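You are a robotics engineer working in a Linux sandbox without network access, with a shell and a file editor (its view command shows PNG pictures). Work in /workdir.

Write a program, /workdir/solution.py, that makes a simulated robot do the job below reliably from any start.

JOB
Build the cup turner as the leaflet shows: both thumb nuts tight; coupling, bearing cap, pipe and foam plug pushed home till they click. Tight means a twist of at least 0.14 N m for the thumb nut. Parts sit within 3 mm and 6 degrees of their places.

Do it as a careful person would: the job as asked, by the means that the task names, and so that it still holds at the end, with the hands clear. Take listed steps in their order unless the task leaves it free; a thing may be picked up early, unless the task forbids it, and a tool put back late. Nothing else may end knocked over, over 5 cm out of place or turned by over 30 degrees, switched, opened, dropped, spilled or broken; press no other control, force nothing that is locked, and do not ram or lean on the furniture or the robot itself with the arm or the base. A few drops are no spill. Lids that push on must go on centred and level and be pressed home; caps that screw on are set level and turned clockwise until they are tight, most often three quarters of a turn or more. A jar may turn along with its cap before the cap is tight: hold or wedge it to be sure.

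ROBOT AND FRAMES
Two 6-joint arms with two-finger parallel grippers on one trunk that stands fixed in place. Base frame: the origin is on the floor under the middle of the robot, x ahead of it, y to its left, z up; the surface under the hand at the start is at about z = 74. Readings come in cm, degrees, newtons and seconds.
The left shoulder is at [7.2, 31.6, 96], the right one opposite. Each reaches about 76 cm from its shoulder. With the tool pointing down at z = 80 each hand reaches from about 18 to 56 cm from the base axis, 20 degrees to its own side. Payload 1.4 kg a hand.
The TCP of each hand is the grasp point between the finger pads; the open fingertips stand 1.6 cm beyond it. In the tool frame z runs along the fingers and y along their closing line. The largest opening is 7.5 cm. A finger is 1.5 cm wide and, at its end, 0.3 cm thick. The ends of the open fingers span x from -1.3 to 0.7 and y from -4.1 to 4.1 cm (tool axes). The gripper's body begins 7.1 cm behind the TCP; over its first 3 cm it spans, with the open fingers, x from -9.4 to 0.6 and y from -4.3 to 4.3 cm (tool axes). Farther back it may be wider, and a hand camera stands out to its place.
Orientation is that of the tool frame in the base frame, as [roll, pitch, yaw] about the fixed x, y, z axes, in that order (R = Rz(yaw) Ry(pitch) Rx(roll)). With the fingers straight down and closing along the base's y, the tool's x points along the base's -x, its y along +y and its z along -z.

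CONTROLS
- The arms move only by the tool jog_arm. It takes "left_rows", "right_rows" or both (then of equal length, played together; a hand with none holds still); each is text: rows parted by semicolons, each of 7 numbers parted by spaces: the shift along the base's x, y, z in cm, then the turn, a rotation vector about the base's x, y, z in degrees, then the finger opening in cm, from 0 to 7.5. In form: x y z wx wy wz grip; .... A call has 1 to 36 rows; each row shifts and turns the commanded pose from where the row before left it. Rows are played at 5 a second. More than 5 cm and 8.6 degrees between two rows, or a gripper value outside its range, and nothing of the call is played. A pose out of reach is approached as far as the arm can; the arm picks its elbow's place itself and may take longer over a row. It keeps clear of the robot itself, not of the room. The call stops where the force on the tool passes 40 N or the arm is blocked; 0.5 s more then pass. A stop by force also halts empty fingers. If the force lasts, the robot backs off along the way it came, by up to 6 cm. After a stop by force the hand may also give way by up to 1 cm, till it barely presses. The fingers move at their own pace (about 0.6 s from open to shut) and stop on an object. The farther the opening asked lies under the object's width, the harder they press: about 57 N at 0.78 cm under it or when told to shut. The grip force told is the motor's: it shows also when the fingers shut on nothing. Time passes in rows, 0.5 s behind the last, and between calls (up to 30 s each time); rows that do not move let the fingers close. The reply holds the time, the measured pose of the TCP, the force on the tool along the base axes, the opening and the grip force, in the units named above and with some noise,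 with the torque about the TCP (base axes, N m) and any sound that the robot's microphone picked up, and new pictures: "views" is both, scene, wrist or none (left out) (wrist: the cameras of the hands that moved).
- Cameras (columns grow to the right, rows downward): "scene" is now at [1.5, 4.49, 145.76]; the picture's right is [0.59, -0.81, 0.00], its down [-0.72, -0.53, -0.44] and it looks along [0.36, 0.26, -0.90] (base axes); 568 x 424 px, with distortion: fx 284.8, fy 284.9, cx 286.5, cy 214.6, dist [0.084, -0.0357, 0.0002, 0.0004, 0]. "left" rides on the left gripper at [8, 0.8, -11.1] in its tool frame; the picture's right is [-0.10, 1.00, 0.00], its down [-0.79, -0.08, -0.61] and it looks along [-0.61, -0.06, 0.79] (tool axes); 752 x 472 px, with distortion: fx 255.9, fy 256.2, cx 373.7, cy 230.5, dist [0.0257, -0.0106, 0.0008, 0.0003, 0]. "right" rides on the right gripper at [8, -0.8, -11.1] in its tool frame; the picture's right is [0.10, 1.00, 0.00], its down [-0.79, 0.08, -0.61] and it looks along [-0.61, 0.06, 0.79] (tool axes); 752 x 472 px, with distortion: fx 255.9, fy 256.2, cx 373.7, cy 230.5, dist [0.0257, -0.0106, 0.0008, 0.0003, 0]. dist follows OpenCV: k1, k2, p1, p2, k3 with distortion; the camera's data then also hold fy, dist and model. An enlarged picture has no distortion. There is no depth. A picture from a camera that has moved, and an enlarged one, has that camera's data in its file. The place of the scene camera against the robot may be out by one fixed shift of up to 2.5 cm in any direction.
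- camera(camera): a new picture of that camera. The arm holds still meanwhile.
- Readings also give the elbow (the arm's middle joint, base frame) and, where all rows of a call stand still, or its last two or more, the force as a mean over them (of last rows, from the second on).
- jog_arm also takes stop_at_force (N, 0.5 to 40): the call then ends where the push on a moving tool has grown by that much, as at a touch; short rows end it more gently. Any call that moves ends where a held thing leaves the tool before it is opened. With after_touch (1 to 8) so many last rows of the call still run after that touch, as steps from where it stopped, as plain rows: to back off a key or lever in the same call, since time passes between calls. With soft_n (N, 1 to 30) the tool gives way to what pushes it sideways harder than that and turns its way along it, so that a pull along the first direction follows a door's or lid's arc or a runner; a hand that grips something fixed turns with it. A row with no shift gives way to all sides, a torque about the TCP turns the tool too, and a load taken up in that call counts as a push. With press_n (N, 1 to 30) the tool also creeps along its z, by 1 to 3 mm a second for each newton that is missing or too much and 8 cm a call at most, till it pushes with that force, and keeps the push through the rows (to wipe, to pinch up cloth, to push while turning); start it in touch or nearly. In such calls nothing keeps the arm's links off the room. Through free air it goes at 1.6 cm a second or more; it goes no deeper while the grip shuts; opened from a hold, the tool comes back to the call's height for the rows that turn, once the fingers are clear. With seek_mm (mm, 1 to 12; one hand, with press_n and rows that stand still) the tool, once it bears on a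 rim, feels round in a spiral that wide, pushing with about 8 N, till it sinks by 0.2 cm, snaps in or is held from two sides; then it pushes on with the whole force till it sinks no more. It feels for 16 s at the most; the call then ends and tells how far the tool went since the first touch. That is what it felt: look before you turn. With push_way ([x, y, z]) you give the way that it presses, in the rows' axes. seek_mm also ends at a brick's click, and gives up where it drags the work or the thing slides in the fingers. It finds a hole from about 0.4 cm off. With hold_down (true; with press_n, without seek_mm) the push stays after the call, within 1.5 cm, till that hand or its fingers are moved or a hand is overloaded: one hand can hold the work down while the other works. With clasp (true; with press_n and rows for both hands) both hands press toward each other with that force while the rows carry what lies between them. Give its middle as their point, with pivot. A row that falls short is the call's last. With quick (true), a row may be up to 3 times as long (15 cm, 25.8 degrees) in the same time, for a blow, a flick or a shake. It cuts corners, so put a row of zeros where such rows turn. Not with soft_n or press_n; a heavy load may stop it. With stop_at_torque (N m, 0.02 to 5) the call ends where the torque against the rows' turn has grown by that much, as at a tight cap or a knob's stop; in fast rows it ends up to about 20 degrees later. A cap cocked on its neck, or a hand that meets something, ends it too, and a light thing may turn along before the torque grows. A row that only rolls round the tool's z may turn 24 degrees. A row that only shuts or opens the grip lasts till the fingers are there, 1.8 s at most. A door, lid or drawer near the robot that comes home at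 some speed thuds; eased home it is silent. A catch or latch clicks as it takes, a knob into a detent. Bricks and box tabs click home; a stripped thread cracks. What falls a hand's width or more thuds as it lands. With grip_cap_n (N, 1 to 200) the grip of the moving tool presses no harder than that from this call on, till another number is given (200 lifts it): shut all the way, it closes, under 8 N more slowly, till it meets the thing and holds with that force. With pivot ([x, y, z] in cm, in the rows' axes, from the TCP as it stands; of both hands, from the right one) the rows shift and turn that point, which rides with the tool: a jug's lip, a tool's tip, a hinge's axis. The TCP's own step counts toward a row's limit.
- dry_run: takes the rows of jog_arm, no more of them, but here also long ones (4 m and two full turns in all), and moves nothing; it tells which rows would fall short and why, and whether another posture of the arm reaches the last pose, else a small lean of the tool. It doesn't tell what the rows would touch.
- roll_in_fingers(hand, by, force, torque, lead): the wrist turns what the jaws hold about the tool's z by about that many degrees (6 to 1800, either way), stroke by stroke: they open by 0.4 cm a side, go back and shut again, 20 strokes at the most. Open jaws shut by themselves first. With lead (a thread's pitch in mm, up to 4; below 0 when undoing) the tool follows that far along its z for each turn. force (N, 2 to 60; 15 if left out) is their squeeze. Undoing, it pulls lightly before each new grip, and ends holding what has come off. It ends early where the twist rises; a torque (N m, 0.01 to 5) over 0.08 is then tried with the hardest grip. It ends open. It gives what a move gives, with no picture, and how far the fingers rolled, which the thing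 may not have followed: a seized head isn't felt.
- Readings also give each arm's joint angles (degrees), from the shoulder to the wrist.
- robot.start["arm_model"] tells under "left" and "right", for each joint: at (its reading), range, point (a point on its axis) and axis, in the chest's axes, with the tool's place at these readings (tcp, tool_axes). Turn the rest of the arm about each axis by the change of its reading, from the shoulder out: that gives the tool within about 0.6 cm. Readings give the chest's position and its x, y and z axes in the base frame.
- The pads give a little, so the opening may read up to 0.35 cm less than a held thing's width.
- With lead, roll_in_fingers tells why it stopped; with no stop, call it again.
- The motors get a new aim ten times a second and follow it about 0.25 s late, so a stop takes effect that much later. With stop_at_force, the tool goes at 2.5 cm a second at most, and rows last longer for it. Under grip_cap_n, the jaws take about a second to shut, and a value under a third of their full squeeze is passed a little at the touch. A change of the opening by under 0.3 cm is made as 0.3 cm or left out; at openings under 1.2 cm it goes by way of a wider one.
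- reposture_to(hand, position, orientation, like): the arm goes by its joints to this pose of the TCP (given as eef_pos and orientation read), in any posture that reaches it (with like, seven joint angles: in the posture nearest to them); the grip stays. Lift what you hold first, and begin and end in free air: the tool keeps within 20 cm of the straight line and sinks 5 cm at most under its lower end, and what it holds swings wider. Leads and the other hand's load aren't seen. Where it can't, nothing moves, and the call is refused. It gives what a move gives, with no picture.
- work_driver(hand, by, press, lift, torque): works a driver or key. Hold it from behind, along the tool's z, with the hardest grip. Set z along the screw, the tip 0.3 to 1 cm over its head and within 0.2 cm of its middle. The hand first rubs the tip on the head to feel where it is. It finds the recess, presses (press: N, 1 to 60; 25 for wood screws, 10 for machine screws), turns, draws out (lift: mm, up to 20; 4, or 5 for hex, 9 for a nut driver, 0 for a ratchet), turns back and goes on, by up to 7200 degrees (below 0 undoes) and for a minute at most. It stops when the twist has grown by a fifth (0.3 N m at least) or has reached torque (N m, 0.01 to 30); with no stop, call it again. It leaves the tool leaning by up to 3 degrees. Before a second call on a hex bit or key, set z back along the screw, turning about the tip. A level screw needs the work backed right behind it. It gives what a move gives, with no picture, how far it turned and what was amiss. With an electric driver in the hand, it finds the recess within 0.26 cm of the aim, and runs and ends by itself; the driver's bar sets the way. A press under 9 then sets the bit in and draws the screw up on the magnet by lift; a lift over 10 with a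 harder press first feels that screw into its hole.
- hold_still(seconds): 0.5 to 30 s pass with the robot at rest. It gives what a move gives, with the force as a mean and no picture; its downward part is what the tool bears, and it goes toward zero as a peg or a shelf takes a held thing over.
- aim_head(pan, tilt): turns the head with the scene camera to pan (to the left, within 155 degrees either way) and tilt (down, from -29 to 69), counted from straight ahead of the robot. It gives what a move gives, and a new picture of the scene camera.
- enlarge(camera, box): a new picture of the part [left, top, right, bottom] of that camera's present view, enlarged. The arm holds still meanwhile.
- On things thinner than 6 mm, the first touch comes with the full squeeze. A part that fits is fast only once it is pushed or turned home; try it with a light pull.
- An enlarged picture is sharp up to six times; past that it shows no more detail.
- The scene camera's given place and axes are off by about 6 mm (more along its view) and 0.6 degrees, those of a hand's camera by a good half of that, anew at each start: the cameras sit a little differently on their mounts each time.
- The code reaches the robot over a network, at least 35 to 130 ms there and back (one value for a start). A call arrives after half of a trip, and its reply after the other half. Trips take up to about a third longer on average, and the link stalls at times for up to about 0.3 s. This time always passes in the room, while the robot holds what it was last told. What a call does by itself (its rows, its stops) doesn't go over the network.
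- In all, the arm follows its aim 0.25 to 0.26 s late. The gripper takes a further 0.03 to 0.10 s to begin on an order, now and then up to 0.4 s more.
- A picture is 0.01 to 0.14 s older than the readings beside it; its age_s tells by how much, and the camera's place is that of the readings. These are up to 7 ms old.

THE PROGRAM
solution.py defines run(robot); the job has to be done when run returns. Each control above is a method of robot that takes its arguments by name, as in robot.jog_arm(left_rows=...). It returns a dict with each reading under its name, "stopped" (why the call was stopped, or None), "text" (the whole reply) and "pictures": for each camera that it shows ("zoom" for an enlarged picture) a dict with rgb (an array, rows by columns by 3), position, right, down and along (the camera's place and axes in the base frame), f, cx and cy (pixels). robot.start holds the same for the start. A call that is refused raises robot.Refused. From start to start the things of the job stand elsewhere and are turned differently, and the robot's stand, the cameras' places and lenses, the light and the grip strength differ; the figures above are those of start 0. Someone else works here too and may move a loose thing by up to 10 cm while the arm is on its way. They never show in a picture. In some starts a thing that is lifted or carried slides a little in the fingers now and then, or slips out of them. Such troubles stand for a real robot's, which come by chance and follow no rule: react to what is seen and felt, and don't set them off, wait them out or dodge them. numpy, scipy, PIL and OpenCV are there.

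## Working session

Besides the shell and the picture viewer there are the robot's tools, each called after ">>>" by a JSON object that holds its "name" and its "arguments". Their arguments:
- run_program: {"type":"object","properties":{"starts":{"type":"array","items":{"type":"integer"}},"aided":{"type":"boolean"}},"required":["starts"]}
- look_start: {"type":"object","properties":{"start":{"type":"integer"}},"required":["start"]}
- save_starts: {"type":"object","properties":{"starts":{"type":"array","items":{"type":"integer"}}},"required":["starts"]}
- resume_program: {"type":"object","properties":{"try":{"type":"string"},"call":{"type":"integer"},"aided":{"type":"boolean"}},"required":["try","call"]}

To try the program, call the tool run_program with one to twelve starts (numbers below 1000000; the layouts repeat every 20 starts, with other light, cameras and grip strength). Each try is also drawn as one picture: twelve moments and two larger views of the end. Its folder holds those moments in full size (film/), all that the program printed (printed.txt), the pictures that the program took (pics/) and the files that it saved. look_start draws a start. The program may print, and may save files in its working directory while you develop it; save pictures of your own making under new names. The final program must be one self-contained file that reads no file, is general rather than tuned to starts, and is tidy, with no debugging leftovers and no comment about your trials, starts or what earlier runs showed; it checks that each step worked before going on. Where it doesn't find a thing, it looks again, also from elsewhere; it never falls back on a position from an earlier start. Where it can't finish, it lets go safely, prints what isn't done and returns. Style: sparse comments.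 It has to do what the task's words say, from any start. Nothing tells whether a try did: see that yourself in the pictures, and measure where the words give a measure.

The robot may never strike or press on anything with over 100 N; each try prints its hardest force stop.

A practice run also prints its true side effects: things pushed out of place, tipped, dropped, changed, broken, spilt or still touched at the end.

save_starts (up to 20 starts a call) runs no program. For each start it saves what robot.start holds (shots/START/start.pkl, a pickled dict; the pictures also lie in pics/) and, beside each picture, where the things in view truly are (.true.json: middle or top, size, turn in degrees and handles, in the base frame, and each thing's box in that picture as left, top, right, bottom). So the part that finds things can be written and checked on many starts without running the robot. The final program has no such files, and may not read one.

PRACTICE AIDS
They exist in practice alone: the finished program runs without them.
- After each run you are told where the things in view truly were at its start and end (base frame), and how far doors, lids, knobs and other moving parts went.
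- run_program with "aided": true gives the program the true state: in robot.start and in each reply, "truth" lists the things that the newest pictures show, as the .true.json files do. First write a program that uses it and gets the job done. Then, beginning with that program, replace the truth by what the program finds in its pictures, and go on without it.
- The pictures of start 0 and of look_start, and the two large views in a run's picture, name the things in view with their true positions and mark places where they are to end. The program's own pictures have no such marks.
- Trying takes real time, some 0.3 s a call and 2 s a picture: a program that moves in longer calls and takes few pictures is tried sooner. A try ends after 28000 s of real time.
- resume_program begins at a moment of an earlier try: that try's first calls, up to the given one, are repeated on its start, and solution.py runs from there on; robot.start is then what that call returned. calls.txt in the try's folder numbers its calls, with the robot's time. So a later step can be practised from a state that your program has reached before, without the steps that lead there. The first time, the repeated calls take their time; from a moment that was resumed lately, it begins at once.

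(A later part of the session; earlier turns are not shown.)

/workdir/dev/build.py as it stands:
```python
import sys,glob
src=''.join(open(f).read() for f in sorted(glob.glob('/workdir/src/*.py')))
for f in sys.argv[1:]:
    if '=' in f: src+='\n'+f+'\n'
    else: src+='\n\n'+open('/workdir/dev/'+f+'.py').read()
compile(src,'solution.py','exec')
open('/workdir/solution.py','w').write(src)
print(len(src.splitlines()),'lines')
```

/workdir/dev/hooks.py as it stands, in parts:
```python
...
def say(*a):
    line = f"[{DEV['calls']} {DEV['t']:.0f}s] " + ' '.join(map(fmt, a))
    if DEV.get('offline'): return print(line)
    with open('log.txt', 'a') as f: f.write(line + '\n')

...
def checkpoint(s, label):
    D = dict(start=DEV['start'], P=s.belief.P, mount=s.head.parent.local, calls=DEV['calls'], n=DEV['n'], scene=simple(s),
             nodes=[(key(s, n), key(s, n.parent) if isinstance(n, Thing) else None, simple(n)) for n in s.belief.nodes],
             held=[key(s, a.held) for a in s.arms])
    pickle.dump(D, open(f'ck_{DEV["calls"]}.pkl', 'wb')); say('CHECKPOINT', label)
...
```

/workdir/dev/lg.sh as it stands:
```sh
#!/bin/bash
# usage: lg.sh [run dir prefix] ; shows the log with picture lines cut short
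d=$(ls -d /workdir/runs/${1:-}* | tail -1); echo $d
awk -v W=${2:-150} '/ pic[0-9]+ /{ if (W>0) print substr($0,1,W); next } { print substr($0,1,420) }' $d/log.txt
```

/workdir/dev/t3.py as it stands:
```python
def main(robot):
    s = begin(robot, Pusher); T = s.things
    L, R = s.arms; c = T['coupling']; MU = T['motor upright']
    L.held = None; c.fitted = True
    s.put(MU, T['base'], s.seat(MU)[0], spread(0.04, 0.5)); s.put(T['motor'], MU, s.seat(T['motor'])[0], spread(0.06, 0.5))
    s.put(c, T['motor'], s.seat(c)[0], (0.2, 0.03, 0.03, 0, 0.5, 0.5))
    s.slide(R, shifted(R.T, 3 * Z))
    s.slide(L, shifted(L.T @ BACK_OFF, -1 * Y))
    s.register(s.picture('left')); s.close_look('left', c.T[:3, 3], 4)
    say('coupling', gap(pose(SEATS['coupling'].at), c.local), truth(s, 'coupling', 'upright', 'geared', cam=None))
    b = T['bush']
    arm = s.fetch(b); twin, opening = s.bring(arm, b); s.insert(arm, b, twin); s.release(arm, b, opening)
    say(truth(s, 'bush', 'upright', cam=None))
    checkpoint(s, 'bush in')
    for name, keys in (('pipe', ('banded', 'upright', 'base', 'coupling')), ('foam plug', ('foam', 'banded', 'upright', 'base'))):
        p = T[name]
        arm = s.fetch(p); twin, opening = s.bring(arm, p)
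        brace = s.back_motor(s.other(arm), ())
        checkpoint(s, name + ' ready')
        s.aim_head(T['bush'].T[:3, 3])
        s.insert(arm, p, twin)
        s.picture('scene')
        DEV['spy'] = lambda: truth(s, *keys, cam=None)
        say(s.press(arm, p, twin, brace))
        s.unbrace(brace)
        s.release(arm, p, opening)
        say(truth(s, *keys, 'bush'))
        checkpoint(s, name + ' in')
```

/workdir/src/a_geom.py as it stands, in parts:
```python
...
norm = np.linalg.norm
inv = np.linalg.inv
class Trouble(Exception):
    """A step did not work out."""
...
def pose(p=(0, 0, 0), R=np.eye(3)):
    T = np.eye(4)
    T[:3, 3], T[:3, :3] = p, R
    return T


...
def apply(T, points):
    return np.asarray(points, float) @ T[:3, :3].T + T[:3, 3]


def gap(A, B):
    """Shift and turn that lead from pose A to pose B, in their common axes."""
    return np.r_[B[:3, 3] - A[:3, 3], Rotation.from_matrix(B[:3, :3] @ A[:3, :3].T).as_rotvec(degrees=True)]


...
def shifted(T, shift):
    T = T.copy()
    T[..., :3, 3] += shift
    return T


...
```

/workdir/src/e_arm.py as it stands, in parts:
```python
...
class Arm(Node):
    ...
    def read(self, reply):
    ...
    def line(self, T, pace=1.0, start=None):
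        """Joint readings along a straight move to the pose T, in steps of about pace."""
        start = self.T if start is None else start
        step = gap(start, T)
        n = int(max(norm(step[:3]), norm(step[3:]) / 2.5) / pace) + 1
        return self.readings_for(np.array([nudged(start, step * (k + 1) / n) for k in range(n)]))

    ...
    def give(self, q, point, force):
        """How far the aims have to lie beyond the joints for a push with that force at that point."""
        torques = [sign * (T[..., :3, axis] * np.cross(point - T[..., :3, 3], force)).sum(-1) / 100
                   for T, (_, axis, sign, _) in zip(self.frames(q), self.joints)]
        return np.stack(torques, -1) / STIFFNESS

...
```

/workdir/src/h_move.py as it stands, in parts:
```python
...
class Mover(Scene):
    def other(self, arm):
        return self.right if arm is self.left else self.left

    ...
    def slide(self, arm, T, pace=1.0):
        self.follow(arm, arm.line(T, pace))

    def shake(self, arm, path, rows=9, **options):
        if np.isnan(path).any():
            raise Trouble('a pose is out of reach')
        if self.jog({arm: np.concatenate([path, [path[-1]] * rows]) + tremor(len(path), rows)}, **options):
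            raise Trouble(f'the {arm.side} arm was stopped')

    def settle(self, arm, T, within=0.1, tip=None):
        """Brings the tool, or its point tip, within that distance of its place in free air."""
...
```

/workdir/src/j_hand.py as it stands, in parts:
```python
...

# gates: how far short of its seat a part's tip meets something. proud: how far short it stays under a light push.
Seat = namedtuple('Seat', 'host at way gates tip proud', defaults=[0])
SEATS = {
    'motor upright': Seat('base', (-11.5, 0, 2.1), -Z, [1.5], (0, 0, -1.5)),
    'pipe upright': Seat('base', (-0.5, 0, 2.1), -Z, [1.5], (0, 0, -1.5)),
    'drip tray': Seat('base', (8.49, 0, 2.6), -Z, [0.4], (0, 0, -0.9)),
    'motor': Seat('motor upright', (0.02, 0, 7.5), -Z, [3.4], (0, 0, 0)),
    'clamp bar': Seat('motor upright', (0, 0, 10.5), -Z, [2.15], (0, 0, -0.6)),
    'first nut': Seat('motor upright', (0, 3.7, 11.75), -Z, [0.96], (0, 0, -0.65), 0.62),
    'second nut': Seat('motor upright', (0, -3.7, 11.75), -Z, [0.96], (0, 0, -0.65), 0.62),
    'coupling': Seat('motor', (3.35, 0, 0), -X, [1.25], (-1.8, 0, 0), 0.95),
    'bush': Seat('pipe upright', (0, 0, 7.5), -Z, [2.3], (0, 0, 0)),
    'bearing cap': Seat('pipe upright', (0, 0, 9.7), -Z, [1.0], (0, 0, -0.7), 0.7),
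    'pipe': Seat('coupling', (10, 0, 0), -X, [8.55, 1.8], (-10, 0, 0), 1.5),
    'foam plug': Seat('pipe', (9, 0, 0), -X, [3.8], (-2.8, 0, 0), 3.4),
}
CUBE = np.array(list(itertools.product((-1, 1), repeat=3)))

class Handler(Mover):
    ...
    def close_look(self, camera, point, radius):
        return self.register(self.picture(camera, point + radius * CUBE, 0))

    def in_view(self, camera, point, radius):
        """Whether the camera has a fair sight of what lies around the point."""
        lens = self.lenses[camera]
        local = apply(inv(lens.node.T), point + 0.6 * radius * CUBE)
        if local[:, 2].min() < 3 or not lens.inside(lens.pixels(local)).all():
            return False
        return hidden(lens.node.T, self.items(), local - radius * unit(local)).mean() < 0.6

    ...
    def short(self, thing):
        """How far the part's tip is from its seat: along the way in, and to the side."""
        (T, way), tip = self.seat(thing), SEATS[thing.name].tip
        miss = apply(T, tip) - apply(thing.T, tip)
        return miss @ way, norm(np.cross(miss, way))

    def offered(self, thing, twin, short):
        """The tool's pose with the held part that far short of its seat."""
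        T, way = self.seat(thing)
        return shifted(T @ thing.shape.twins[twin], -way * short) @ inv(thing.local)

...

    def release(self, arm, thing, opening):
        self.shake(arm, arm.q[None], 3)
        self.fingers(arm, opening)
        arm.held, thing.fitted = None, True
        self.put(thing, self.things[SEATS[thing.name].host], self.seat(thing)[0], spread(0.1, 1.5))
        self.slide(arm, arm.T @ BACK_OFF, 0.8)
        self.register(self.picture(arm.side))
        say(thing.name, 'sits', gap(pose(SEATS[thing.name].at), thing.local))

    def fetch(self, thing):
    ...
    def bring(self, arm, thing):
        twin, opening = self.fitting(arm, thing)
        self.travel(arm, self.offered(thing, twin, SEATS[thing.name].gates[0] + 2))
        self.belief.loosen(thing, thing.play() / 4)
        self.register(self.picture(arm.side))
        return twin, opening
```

View /tmp/m.png

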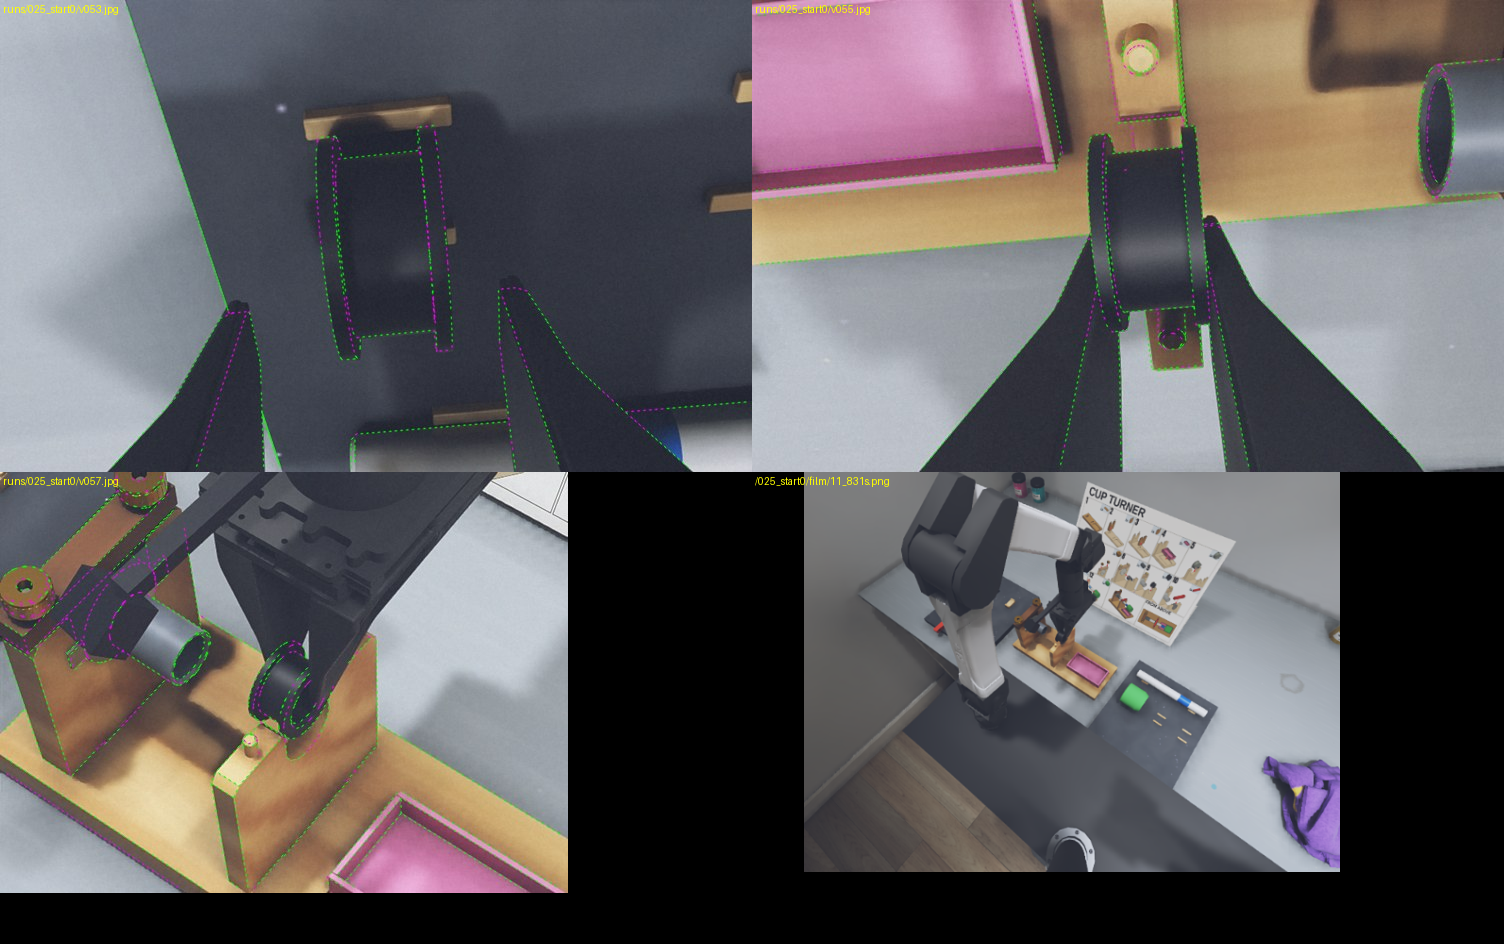

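```bash
cd /workdir; python - <<'EOF'
p='/workdir/src/j_hand.py'; s=open(p).read()
a=s.index("    def offered(self"); b=s.index("    def release(self")
s=s[:a]+'''    def offered(self, thing, twin, short, aside=(0, 0, 0)):
        """The tool's pose with the held part that far short of its seat."""
        T, way = self.seat(thing)
        return shifted(T @ pose(aside) @ thing.shape.twins[twin], -way * short) @ inv(thing.local)

    def watch_tip(self, arm, thing, all_eyes):
        tip = apply(thing.T, SEATS[thing.name].tip)
        own = self.in_view(arm.side, tip, 1)
        self.close_look(arm.side, tip, 3 if own else 30)
        if all_eyes or not own:
            for camera in (self.other(arm).side, 'scene'):
                if self.in_view(camera, tip, 2):
                    self.close_look(camera, tip, 5)

    def feed(self, arm, thing, T, force):
        path = arm.line(T, max(0.2, norm(gap(arm.T, T)[:3]) / 16))
        lead = arm.give(path[-1], arm.T[:3, 3], force * self.seat(thing)[1])
        self.shake(arm, path + np.linspace(0, 1, len(path))[:, None] * lead, 4)
        say('fed', self.short(thing), arm.force, inv(self.seat(thing)[0])[:3, :3] @ (thing.T - self.seat(thing)[0])[:3, 3])
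        return self.short(thing)[0]

    def insert(self, arm, thing, twin):
        """Feeds the held part into its seat with a light push, trying a little to the side where it catches."""
        seat = SEATS[thing.name]
        bite = 0.6 if seat.way[2] else 1.6
        for gate, end in zip(seat.gates, [g + 0.6 for g in seat.gates[1:]] + [seat.proud]):
            for attempt in range(18):
                a = attempt * 2.4
                aside = np.array([np.cos(a), np.sin(a), np.cos(a)]) * seat.scatter * np.sqrt(attempt / 3)
                if attempt % 6 == 0:
                    self.slide(arm, self.offered(thing, twin, gate + 0.5), 0.6)
                    self.watch_tip(arm, thing, attempt > 0)
                    self.settle(arm, self.offered(thing, twin, gate + 0.3, aside), 0.08, apply(thing.T, seat.tip))
                else:
                    self.shake(arm, arm.line(self.offered(thing, twin, gate + 0.3, aside), 0.4), 5)
                say('try', attempt, aside, self.short(thing))
                if gate - end > 1.5 * bite:
                    if self.feed(arm, thing, self.offered(thing, twin, gate - bite, aside), 0.5) > gate - 0.65 * bite:
                        continue
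                    aside = 0 * aside
                final = end == seat.proud
                if self.feed(arm, thing, self.offered(thing, twin, end - 0.15, aside), 3 if final else 0.5) < end + (0.2 if final else 0.9):
                    break
            else:
                raise Trouble(f'the {thing.name} does not go in')

'''+s[b:]
a=s.index("# gates:"); b=s.index("CUBE =")
s=s[:a]+'''# gates: how far short of its seat a part's tip meets something. proud: how far short it stays under a light push.
Seat = namedtuple('Seat', 'host at way gates tip scatter proud', defaults=[0])
SEATS = {
    'motor upright': Seat('base', (-11.5, 0, 2.1), -Z, [1.5], (0, 0, -1.5), (0.1, 0.1, 0)),
    'pipe upright': Seat('base', (-0.5, 0, 2.1), -Z, [1.5], (0, 0, -1.5), (0.1, 0.1, 0)),
    'drip tray': Seat('base', (8.49, 0, 2.6), -Z, [0.4], (0, 0, -0.9), (0.12, 0.12, 0)),
    'motor': Seat('motor upright', (0.02, 0, 7.5), -Z, [3.4], (0, 0, 0), (0.12, 0.05, 0)),
    'clamp bar': Seat('motor upright', (0, 0, 10.5), -Z, [2.15], (0, 0, -0.6), (0.1, 0.1, 0)),
    'first nut': Seat('motor upright', (0, 3.7, 11.75), -Z, [0.96], (0, 0, -0.65), (0.1, 0.1, 0), 0.62),
    'second nut': Seat('motor upright', (0, -3.7, 11.75), -Z, [0.96], (0, 0, -0.65), (0.1, 0.1, 0), 0.62),
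    'coupling': Seat('motor', (3.35, 0, 0), -X, [1.25], (-1.8, 0, 0), (0, 0.15, 0.15), 0.95),
    'bush': Seat('pipe upright', (0, 0, 7.5), -Z, [2.35], (0, 0, 0), (0.1, 0.02, 0)),
    'bearing cap': Seat('pipe upright', (0, 0, 9.7), -Z, [1.0], (0, 0, -0.7), (0.1, 0.1, 0), 0.7),
    'pipe': Seat('coupling', (10, 0, 0), -X, [8.55, 1.8], (-10, 0, 0), (0, 0.2, 0.2), 1.5),
    'foam plug': Seat('pipe', (9, 0, 0), -X, [3.8], (-2.8, 0, 0), (0, 0.2, 0.2), 3.4),
}
'''+s[b:]
open(p,'w').write(s)
p='/workdir/dev/t3.py'; s=open(p).read()
s=s.replace("arm = s.fetch(b); twin, opening = s.bring(arm, b); s.insert","arm = s.fetch(b); twin, opening = s.bring(arm, b); checkpoint(s, 'bush ready'); s.insert")
open(p,'w').write(s)
EOF
python dev/build.py hooks t3 "RESUME=('023_start0',337)"
```

```text
1733 lines
```

>>> {"name": "resume_program", "arguments": {"try": "023_start0", "call": 337, "aided": true}}

```text
start 0: the program ran to its end; ended at 783 s after 37 calls; force stops 0; side effects: ct pipe is still touched; picture: runs/026_start0/film.png
truly, at the start (base frame, cm): turner base middle [32.5, 30.0, 75.0], turned -90.0 degrees; motor upright middle [37.2, 70.3, 81.0], turned -89.0 degrees; pipe upright middle [37.4, 63.3, 80.0], turned -89.0 degrees; drip tray middle [19.7, 11.2, 76.7], turned 67.0 degrees; geared motor middle [37.6, 55.2, 79.0], turned 97.0 degrees; clamp bar middle [45.1, 72.1, 76.4], turned -4.0 degrees; bearing bush middle [31.6, -8.9, 77.6], turned -95.0 degrees; thumb nut middle [31.1, 59.6, 76.4], turned 131.0 degrees; thumb nut middle [29.8, 47.2, 74.6], turned 6.0 degrees; shaft coupling middle [31.8, -1.8, 77.1], turned 89.0 degrees; bearing cap middle [19.9, 66.8, 76.4], turned 180.0 degrees; banded pipe middle [39.8, -0.5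, 76.8], turned -95.0 degrees; green foam plug middle [31.9, 6.4, 78.6], turned -91.0 degrees; motor parts board middle [31.4, 62.2, 75.4], turned -89.0 degrees; pipe parts board middle [30.3, -0.3, 75.0], turned -91.0 degrees; purple t-shirt middle [35.1, -39.0, 76.8], its own corners (two of the hem, then the upper outer ends) [[33.3, -45.3, 74.2], [42.0, -42.4, 74.2], [44.7, -39.4, 74.1], [26.9, -43.4, 74.1]], the middle of its top edge [37.2, -29.0, 74.2], 20% lying open
truly, at the end (base frame, cm): turner base middle [32.4, 30.1, 75.0], turned -90.0 degrees; motor upright middle [32.3, 41.6, 81.3], turned -90.0 degrees; pipe upright middle [32.4, 30.6, 80.3], turned -90.0 degrees; drip tray middle [32.5, 21.7, 76.6], turned -90.0 degrees; geared motor middle [32.3, 40.9, 83.6], turned 168.0 degrees; bearing bush middle [32.4, 30.7, 83.6], turned 180.0 degrees; shaft coupling middle [32.3, 38.3, 83.5], turned 55.0 degrees; bearing cap middle [19.9, 66.8, 76.4], turned -178.0 degrees; banded pipe middle [32.4, 17.6, 84.0], turned 172.0 degrees; green foam plug middle [31.9, 6.4, 78.7], turned 179.0 degrees; pipe parts board middle [30.3, -0.3, 75.0], turned -91.0 degrees; cup turner leaflet middle [64.1, 27.6, 87.3], turned -89.0 degrees; purple t-shirt middle [35.1, -39.0, 76.8], its own corners (two of the hem, then the upper outer ends) [[33.3, -45.3, 74.2], [42.0, -42.4, 74.2], [44.7, -39.4, 74.1], [26.9, -43.4, 74.1]], the middle of its top edge [37.2, -29.0, 74.2], 20% lying open
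hings['motor'], (-1.3, 0, 0), X, turns, 0, keep_off)
           ~~~~~~~~~~^^^^^^^^^^^^^^^^^^^^^^^^^^^^^^^^^^^^^^^^^^^^^^^^^^^^^^^^^^^^^^^^
  File "solution.py", line 1522, in brace
    raise Trouble(f'the {arm.side} hand cannot hold the work')
<run_path>.Trouble: the right hand cannot hold the work

done 58s real, cpu 11
```

```bash
cd /workdir; dev/lg.sh 026 170
```

```text
/workdir/runs/026_start0
[337 0s] resumed [-0.01  0.03  0.07 -0.1   0.   -0.01]
[337 0s] resumed [-0.01 -0.01  0.06 -0.05 -0.   -0.01]
[340 711s]   pic50 left x1.0 1.1s base:0.63/93(0.04) PB:0.50/16(0.05) MU:0.79/35(0.05) PU:0.57/55(0.04) tray:0.51/39(0.04) motor:0.44/52(0.12) bar:0.66/84(0.11) n1:0.39/5
[341 711s]   pic51 left x2.9 0.4s base:0.50/38(0.02) MU:0.69/56(0.03) PU:0.49/91(0.02) motor:0.62/153(0.05) bar:0.56/240(0.01) n1:0.33/165(0.02) n2:0.40/161(0.01) coup:0.
[342 714s] coupling [-0.01 -0.01  0.01 -0.    0.02 -0.03] ((upright (32.30 41.60 81.30) -90.00 0) (upright (32.40 30.60 80.30) -90.00 0) (motor (32.30 40.90 83.60) 168.00 90) (coupling (32.30 38.30 83.50) 57.00 92))
[342 714s] bush plan (1.84 inf) ([-0.    0.35  1.25] [ 0.25 -0.01 -0.97] [-0.02 -0.   -1.  ] (0.86 45 4.02) (0.98 43 2.72))
[346 732s]   pic52 left x1.0 0.4s base:0.64/38(0.38) PB:0.82/138(0.30) tray:0.61/28(0.33) bush:0.40/78(0.25) pipe:0.49/84(0.26) foam:0.64/98(0.27) L:0.70/127
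[348 734s]   pic53 left x3.6 0.3s PB:0.80/104(0.07) pipe:0.59/59(0.07) L:0.53/201 bush:0.39/263(0.10)
[350 736s] gripped bush 1.82 1.78 [-0.04  0.17 -0.04  0.22  0.1   0.2 ]
[353 744s]   pic54 left x1.0 0.7s base:0.55/248(0.07) MB:0.67/40(0.21) PB:0.82/148(0.10) MU:0.61/79(0.12) PU:0.54/67(0.07) tray:0.51/173(0.06) motor:0.58/53(0.13) bar:0.5
[353 744s] CHECKPOINT bush ready
[355 747s]   pic55 left x3.0 0.4s base:0.70/151(0.15) PU:0.41/211(0.14) tray:0.53/211(0.16) coup:0.51/135(0.10) bush:0.67/231(0.06) L:0.71/217
[357 752s] try 0 [0. 0. 0.] (2.64 0.03)
[358 755s] fed (1.76 0.06) [-0.2 -0.2 -0.9] [0.06 0.03 1.76]
[359 758s] fed (-0.04 0.11) [-0.2 -0.4  2.6] [-0.1   0.05 -0.04]
[363 762s]   pic56 left x1.0 0.6s base:0.56/242(0.14) MB:0.70/44(0.16) PB:0.81/143(0.15) MU:0.62/77(0.15) PU:0.53/97(0.14) tray:0.53/175(0.13) motor:0.58/53(0.14) bar:0.5
[363 762s] bush sits [-0.06  0.03 -0.03 -0.01 -0.4   0.06]
[364 764s] ((upright (32.30 41.60 81.30) -90.00 0) (upright (32.40 30.60 80.30) -90.00 0) (bush (32.40 30.70 83.60) 180.00 90))
[364 764s] CHECKPOINT bush in
[364 764s] pipe plan (6.37 9.46) ([1. 0. 1.] [ 0. -0. -1.] [-0.02 -0.01 -1.  ] (1.37 0 4.34) (4.41 0 3.04))
[366 770s]   pic57 left x1.0 0.2s PB:0.79/114(0.23) pipe:0.78/116(0.29) foam:0.82/62(0.20) L:0.56/132
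[368 771s]   pic58 left x1.3 0.2s PB:0.82/127(0.09) pipe:0.76/173(0.06) foam:0.81/75(0.09) L:0.49/169
[371 776s] gripped pipe 2.14 1.99 [ 0.01  0.04 -0.16  0.38 -0.11 -0.13]
[374 783s]   pic59 left x1.0 0.3s base:0.71/247(0.13) PB:0.75/115(0.13) tray:0.54/181(0.10) pipe:0.68/110(0.12) L:0.49/114
[374 783s] Traceback (most recent call last):
  File "solution.py", line 1691, in run
    main(robot)
    ~~~~^^^^^^^
  File "solution.py", line 1721, in main
    brace = s.back_motor(s.other(arm), ())
  File "solution.py", line 1537, in back_motor
    return self.brace(arm, self.things['motor'], (-1.3, 0, 0), X, turns, 0, keep_off)
           ~~~~~~~~~~^^^^^^^^^^^^^^^^^^^^^^^^^^^^^^^^^^^^^^^^^^^^^^^^^^^^^^^^^^^^^^^^
  File "solution.py", line 1522, in brace
    raise Trouble(f'the {arm.side} hand cannot hold the work')
<run_path>.Trouble: the right hand cannot hold the work
```

```bash
cd /workdir; ls; ls dev src; wc -l src/*.py dev/*.py; cat dev/build.py; cat dev/hooks.py
```

```text
dev
pics
runs
shots
solution.py
src
start0
dev:
build.py
dims0.py
draw.py
dry.py
e1.py
e2.py
e3.py
e4.py
fr.py
fr2.py
fr3.py
hooks.py
lg.sh
lib.py
mont.py
off.py
old_geom.py
old_mesh.py
old_vision.py
plot.py
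replay.py
t1.py
t2.py
t3.py
t4.py
vb.py
x_common.py

src:
a_geom.py
b_mesh.py
c_parts.py
d_vision.py
e_arm.py
f_scene.py
h_move.py
i_plan.py
j_hand.py
k_nut.py
l_push.py
   100 src/a_geom.py
   164 src/b_mesh.py
   144 src/c_parts.py
   318 src/d_vision.py
   190 src/e_arm.py
   144 src/f_scene.py
   125 src/h_move.py
    65 src/i_plan.py
   166 src/j_hand.py
    82 src/k_nut.py
    81 src/l_push.py
     8 dev/build.py
    41 dev/dims0.py
    14 dev/draw.py
    23 dev/dry.py
    26 dev/e1.py
    25 dev/e2.py
    30 dev/e3.py
    37 dev/e4.py
    21 dev/fr.py
     9 dev/fr2.py
    15 dev/fr3.py
   120 dev/hooks.py
     5 dev/lib.py
    15 dev/mont.py
     8 dev/off.py
    81 dev/old_geom.py
   111 dev/old_mesh.py
   259 dev/old_vision.py
     9 dev/plot.py
    21 dev/replay.py
    36 dev/t1.py
    24 dev/t2.py
    28 dev/t3.py
    36 dev/t4.py
    94 dev/vb.py
    81 dev/x_common.py
  2756 total
import sys,glob
src=''.join(open(f).read() for f in sorted(glob.glob('/workdir/src/*.py')))
for f in sys.argv[1:]:
    if '=' in f: src+='\n'+f+'\n'
    else: src+='\n\n'+open('/workdir/dev/'+f+'.py').read()
compile(src,'solution.py','exec')
open('/workdir/solution.py','w').write(src)
print(len(src.splitlines()),'lines')
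# ---- development hooks
import pickle, time, os, traceback
from PIL import Image
np.set_printoptions(precision=2, suppress=True, linewidth=170)
DEV = dict(n=0, calls=0, t=0.0, save=True, log=[], t0=time.time(), tracks=[])

def fmt(v):
    if isinstance(v, (float, np.floating)): return f'{v:.2f}'
    if isinstance(v, (tuple, list)): return '(' + ' '.join(map(fmt, v)) + ')'
    return str(v)
def say(*a):
    line = f"[{DEV['calls']} {DEV['t']:.0f}s] " + ' '.join(map(fmt, a))
    if DEV.get('offline'): return print(line)
    with open('log.txt', 'a') as f: f.write(line + '\n')

def overlay(pic, tracks):
    im = pic.rgb.copy()
    for t in tracks:
        w = t.match(1.1)[1] if hasattr(t, 'offsets') else np.ones(len(t.pixels))
        for p, n, a in zip(t.pixels, t.normal, w):
            d = np.array([-n[1], n[0]])
            cv2.line(im, tuple(((p - d) * 16).astype(int).tolist()), tuple(((p + d) * 16).astype(int).tolist()),
                     (0, 255, 0) if a > 0.35 else (255, 0, 255), 1, cv2.LINE_AA, 4)
    return im

SHORT = {'motor upright': 'MU', 'pipe upright': 'PU', 'motor board': 'MB', 'pipe board': 'PB', 'drip tray': 'tray', 'clamp bar': 'bar', 'first nut': 'n1', 'second nut': 'n2', 'bearing cap': 'cap', 'foam plug': 'foam', 'coupling': 'coup', 'left': 'L', 'right': 'R'}
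def nm(n):
    k = getattr(n, 'name', getattr(n, 'side', '?'))
    return SHORT.get(k, k)

_register = Scene.register
def register(self, pic, *a, **k):
    t = time.time()
    before = {n: inv(pic.node.T) @ n.T for n in self.known()}
    scores = _register(self, pic, *a, **k)
    DEV['n'] += 1
    cam = [k for k, v in self.cameras.items() if v is pic.node][0]
    txt = ' '.join(f"{nm(n)}:{s[0]:.2f}/{s[1]}" + (f"({norm((inv(pic.node.T) @ n.T - before[n])[:3, 3]):.2f})" if n in before else '') for n, s in scores.items())
    say(f"  pic{DEV['n']} {cam} x{pic.f[0] / self.lenses[cam].f[0]:.1f} {time.time() - t:.1f}s", txt)
    if DEV['save']:
        others = self.items()
        tr = [t for t in (Track(pic, i, others) for i in others if i.node in scores and i.mesh is not getattr(i.node, 'body', 0)) if t.count]
        for t in tr: t.scan(3)
        Image.fromarray(overlay(pic, tr)).save(f"v{DEV['n']:03d}.jpg", quality=88)
    return scores
Scene.register = register

_call = Scene.call
def call(self, name, **k):
    r = _call(self, name, **k)
    DEV['calls'] += 1
    DEV['t'] = r.get('t', DEV['t'])
    DEV['last'] = r if 't' in r else DEV.get('last')
    DEV['log'].append((name, k, {a: b for a, b in r.items() if a not in ('pictures', 'truth')}))
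    extra = [l for l in r.get('text', '').split('\n') if l and not l.startswith(('left_', 'right_', 't:', 'chest', 'head pan', 'truth', 'left joints', 'right joints'))]
    if name not in ('camera', 'enlarge', 'aim_head') and ([l for l in extra if not l.startswith('stops so far')]): say('   ', name, ' | '.join(l for l in extra if not l.startswith('stops so far'))[:400])
    return r
Scene.call = call

def from_truth(s):
    tr = {}
    for t in s.robot.start['truth']: tr.setdefault(t['name'], []).append(t)
    def put(name, T, sg=(0.2, 0.2, 0.03, 0.2, 0.2, 1.5)): s.put(s.things[name], s.table, T, np.array(sg))
    def at(n, z=None, k=0):
        t = tr[n][k]
        return pose((*t['centre'][:2], t['centre'][2] if z is None else z), rot(t['yaw'] * Z))
    put('base', at('turner base', 74))
    M, P = at('motor parts board', 74), at('pipe parts board', 74)
    put('motor board', M); put('pipe board', P)
    for n, B, p in (('motor upright', M, (-8, 6, 1.8)), ('pipe upright', M, (-1, 6, 1.8)), ('motor', M, (6.33, 6, 5.0)),
                    ('coupling', P, (1.5, 1.5, 3.15)), ('bush', P, (8.5, 1.5, 3.6)), ('foam plug', P, (-6.7, 1.5, 4.7)), ('pipe', P, (0, 9.5, 2.87))):
        put(n, B @ pose(p), (0.25, 0.25, 0.04, 1, 1, 1.5))
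    for n, m, k in (('drip tray', 'drip tray', 0), ('clamp bar', 'clamp bar', 0), ('first nut', 'thumb nut', 0), ('second nut', 'thumb nut', 1)):
        if m in tr and len(tr[m]) > k: put(n, at(m, k=k), (0.2, 0.2, 0.05, 0.5, 0.5, 1.5))

def tool(p, yaw=0, lean=0, side=0):
    return pose(p, rot(yaw * Z) @ rot(side * X) @ rot((180 - lean) * Y))

def key(s, n):
    if n is None: return None
    if isinstance(n, Thing): return n.name
    for k, v in (('left', s.left), ('right', s.right), ('table', s.table), ('head', s.head), ('trunk', s.head.parent.parent), ('lcam', s.left.camera), ('rcam', s.right.camera)):
        if v is n: return k
def unkey(s, k):
    return s.things.get(k) or {None: None, 'left': s.left, 'right': s.right, 'table': s.table, 'head': s.head, 'trunk': s.head.parent.parent, 'lcam': s.left.camera, 'rcam': s.right.camera}[k]
def simple(o): return {k: v for k, v in vars(o).items() if isinstance(v, (bool, int, float, str, np.ndarray, np.floating)) or v is None}
def checkpoint(s, label):
    D = dict(start=DEV['start'], P=s.belief.P, mount=s.head.parent.local, calls=DEV['calls'], n=DEV['n'], scene=simple(s),
             nodes=[(key(s, n), key(s, n.parent) if isinstance(n, Thing) else None, simple(n)) for n in s.belief.nodes],
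             held=[key(s, a.held) for a in s.arms])
    pickle.dump(D, open(f'ck_{DEV["calls"]}.pkl', 'wb')); say('CHECKPOINT', label)
def begin(robot, cls):
    if 'RESUME' not in globals():
        DEV['start'] = robot.start
        return cls(robot)
    D = pickle.load(open(f'/workdir/runs/{RESUME[0]}/ck_{RESUME[1]}.pkl', 'rb'))
    class R: start = D['start']
    s = cls(R); s.robot = robot; DEV.update(start=D['start'], calls=D['calls'], n=D['n'])
    s.belief.P, s.head.parent.local, s.belief.nodes = D['P'], D['mount'], []
    vars(s).update(D['scene'])
    for k, p, v in D['nodes']:
        n = unkey(s, k); vars(n).update(v); s.belief.nodes.append(n)
        if p: n.parent = unkey(s, p)
    for a, k in zip(s.arms, D['held']):
        a.held = unkey(s, k); q = a.q; a.read(robot.start); say('resumed', a.q - q)
    return s

def run(robot):
    try:
        main(robot)
    except Exception:
        say(traceback.format_exc()[-1200:]); print(traceback.format_exc()[-300:])
    finally:
        pickle.dump(DEV['log'], open('log.pkl', 'wb'))
        print('done', f"{time.time() - DEV['t0']:.0f}s real, cpu {time.process_time():.0f}")

def truth(s, *names, cam='scene'):
    if cam: s.picture(cam)
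    r = s.call('hold_still', seconds=0.5)
    return [(x['name'].split()[-1], x['centre'], x['yaw'], x['tilt']) for x in r.get('truth', []) if any(n in x['name'] for n in names)]
```

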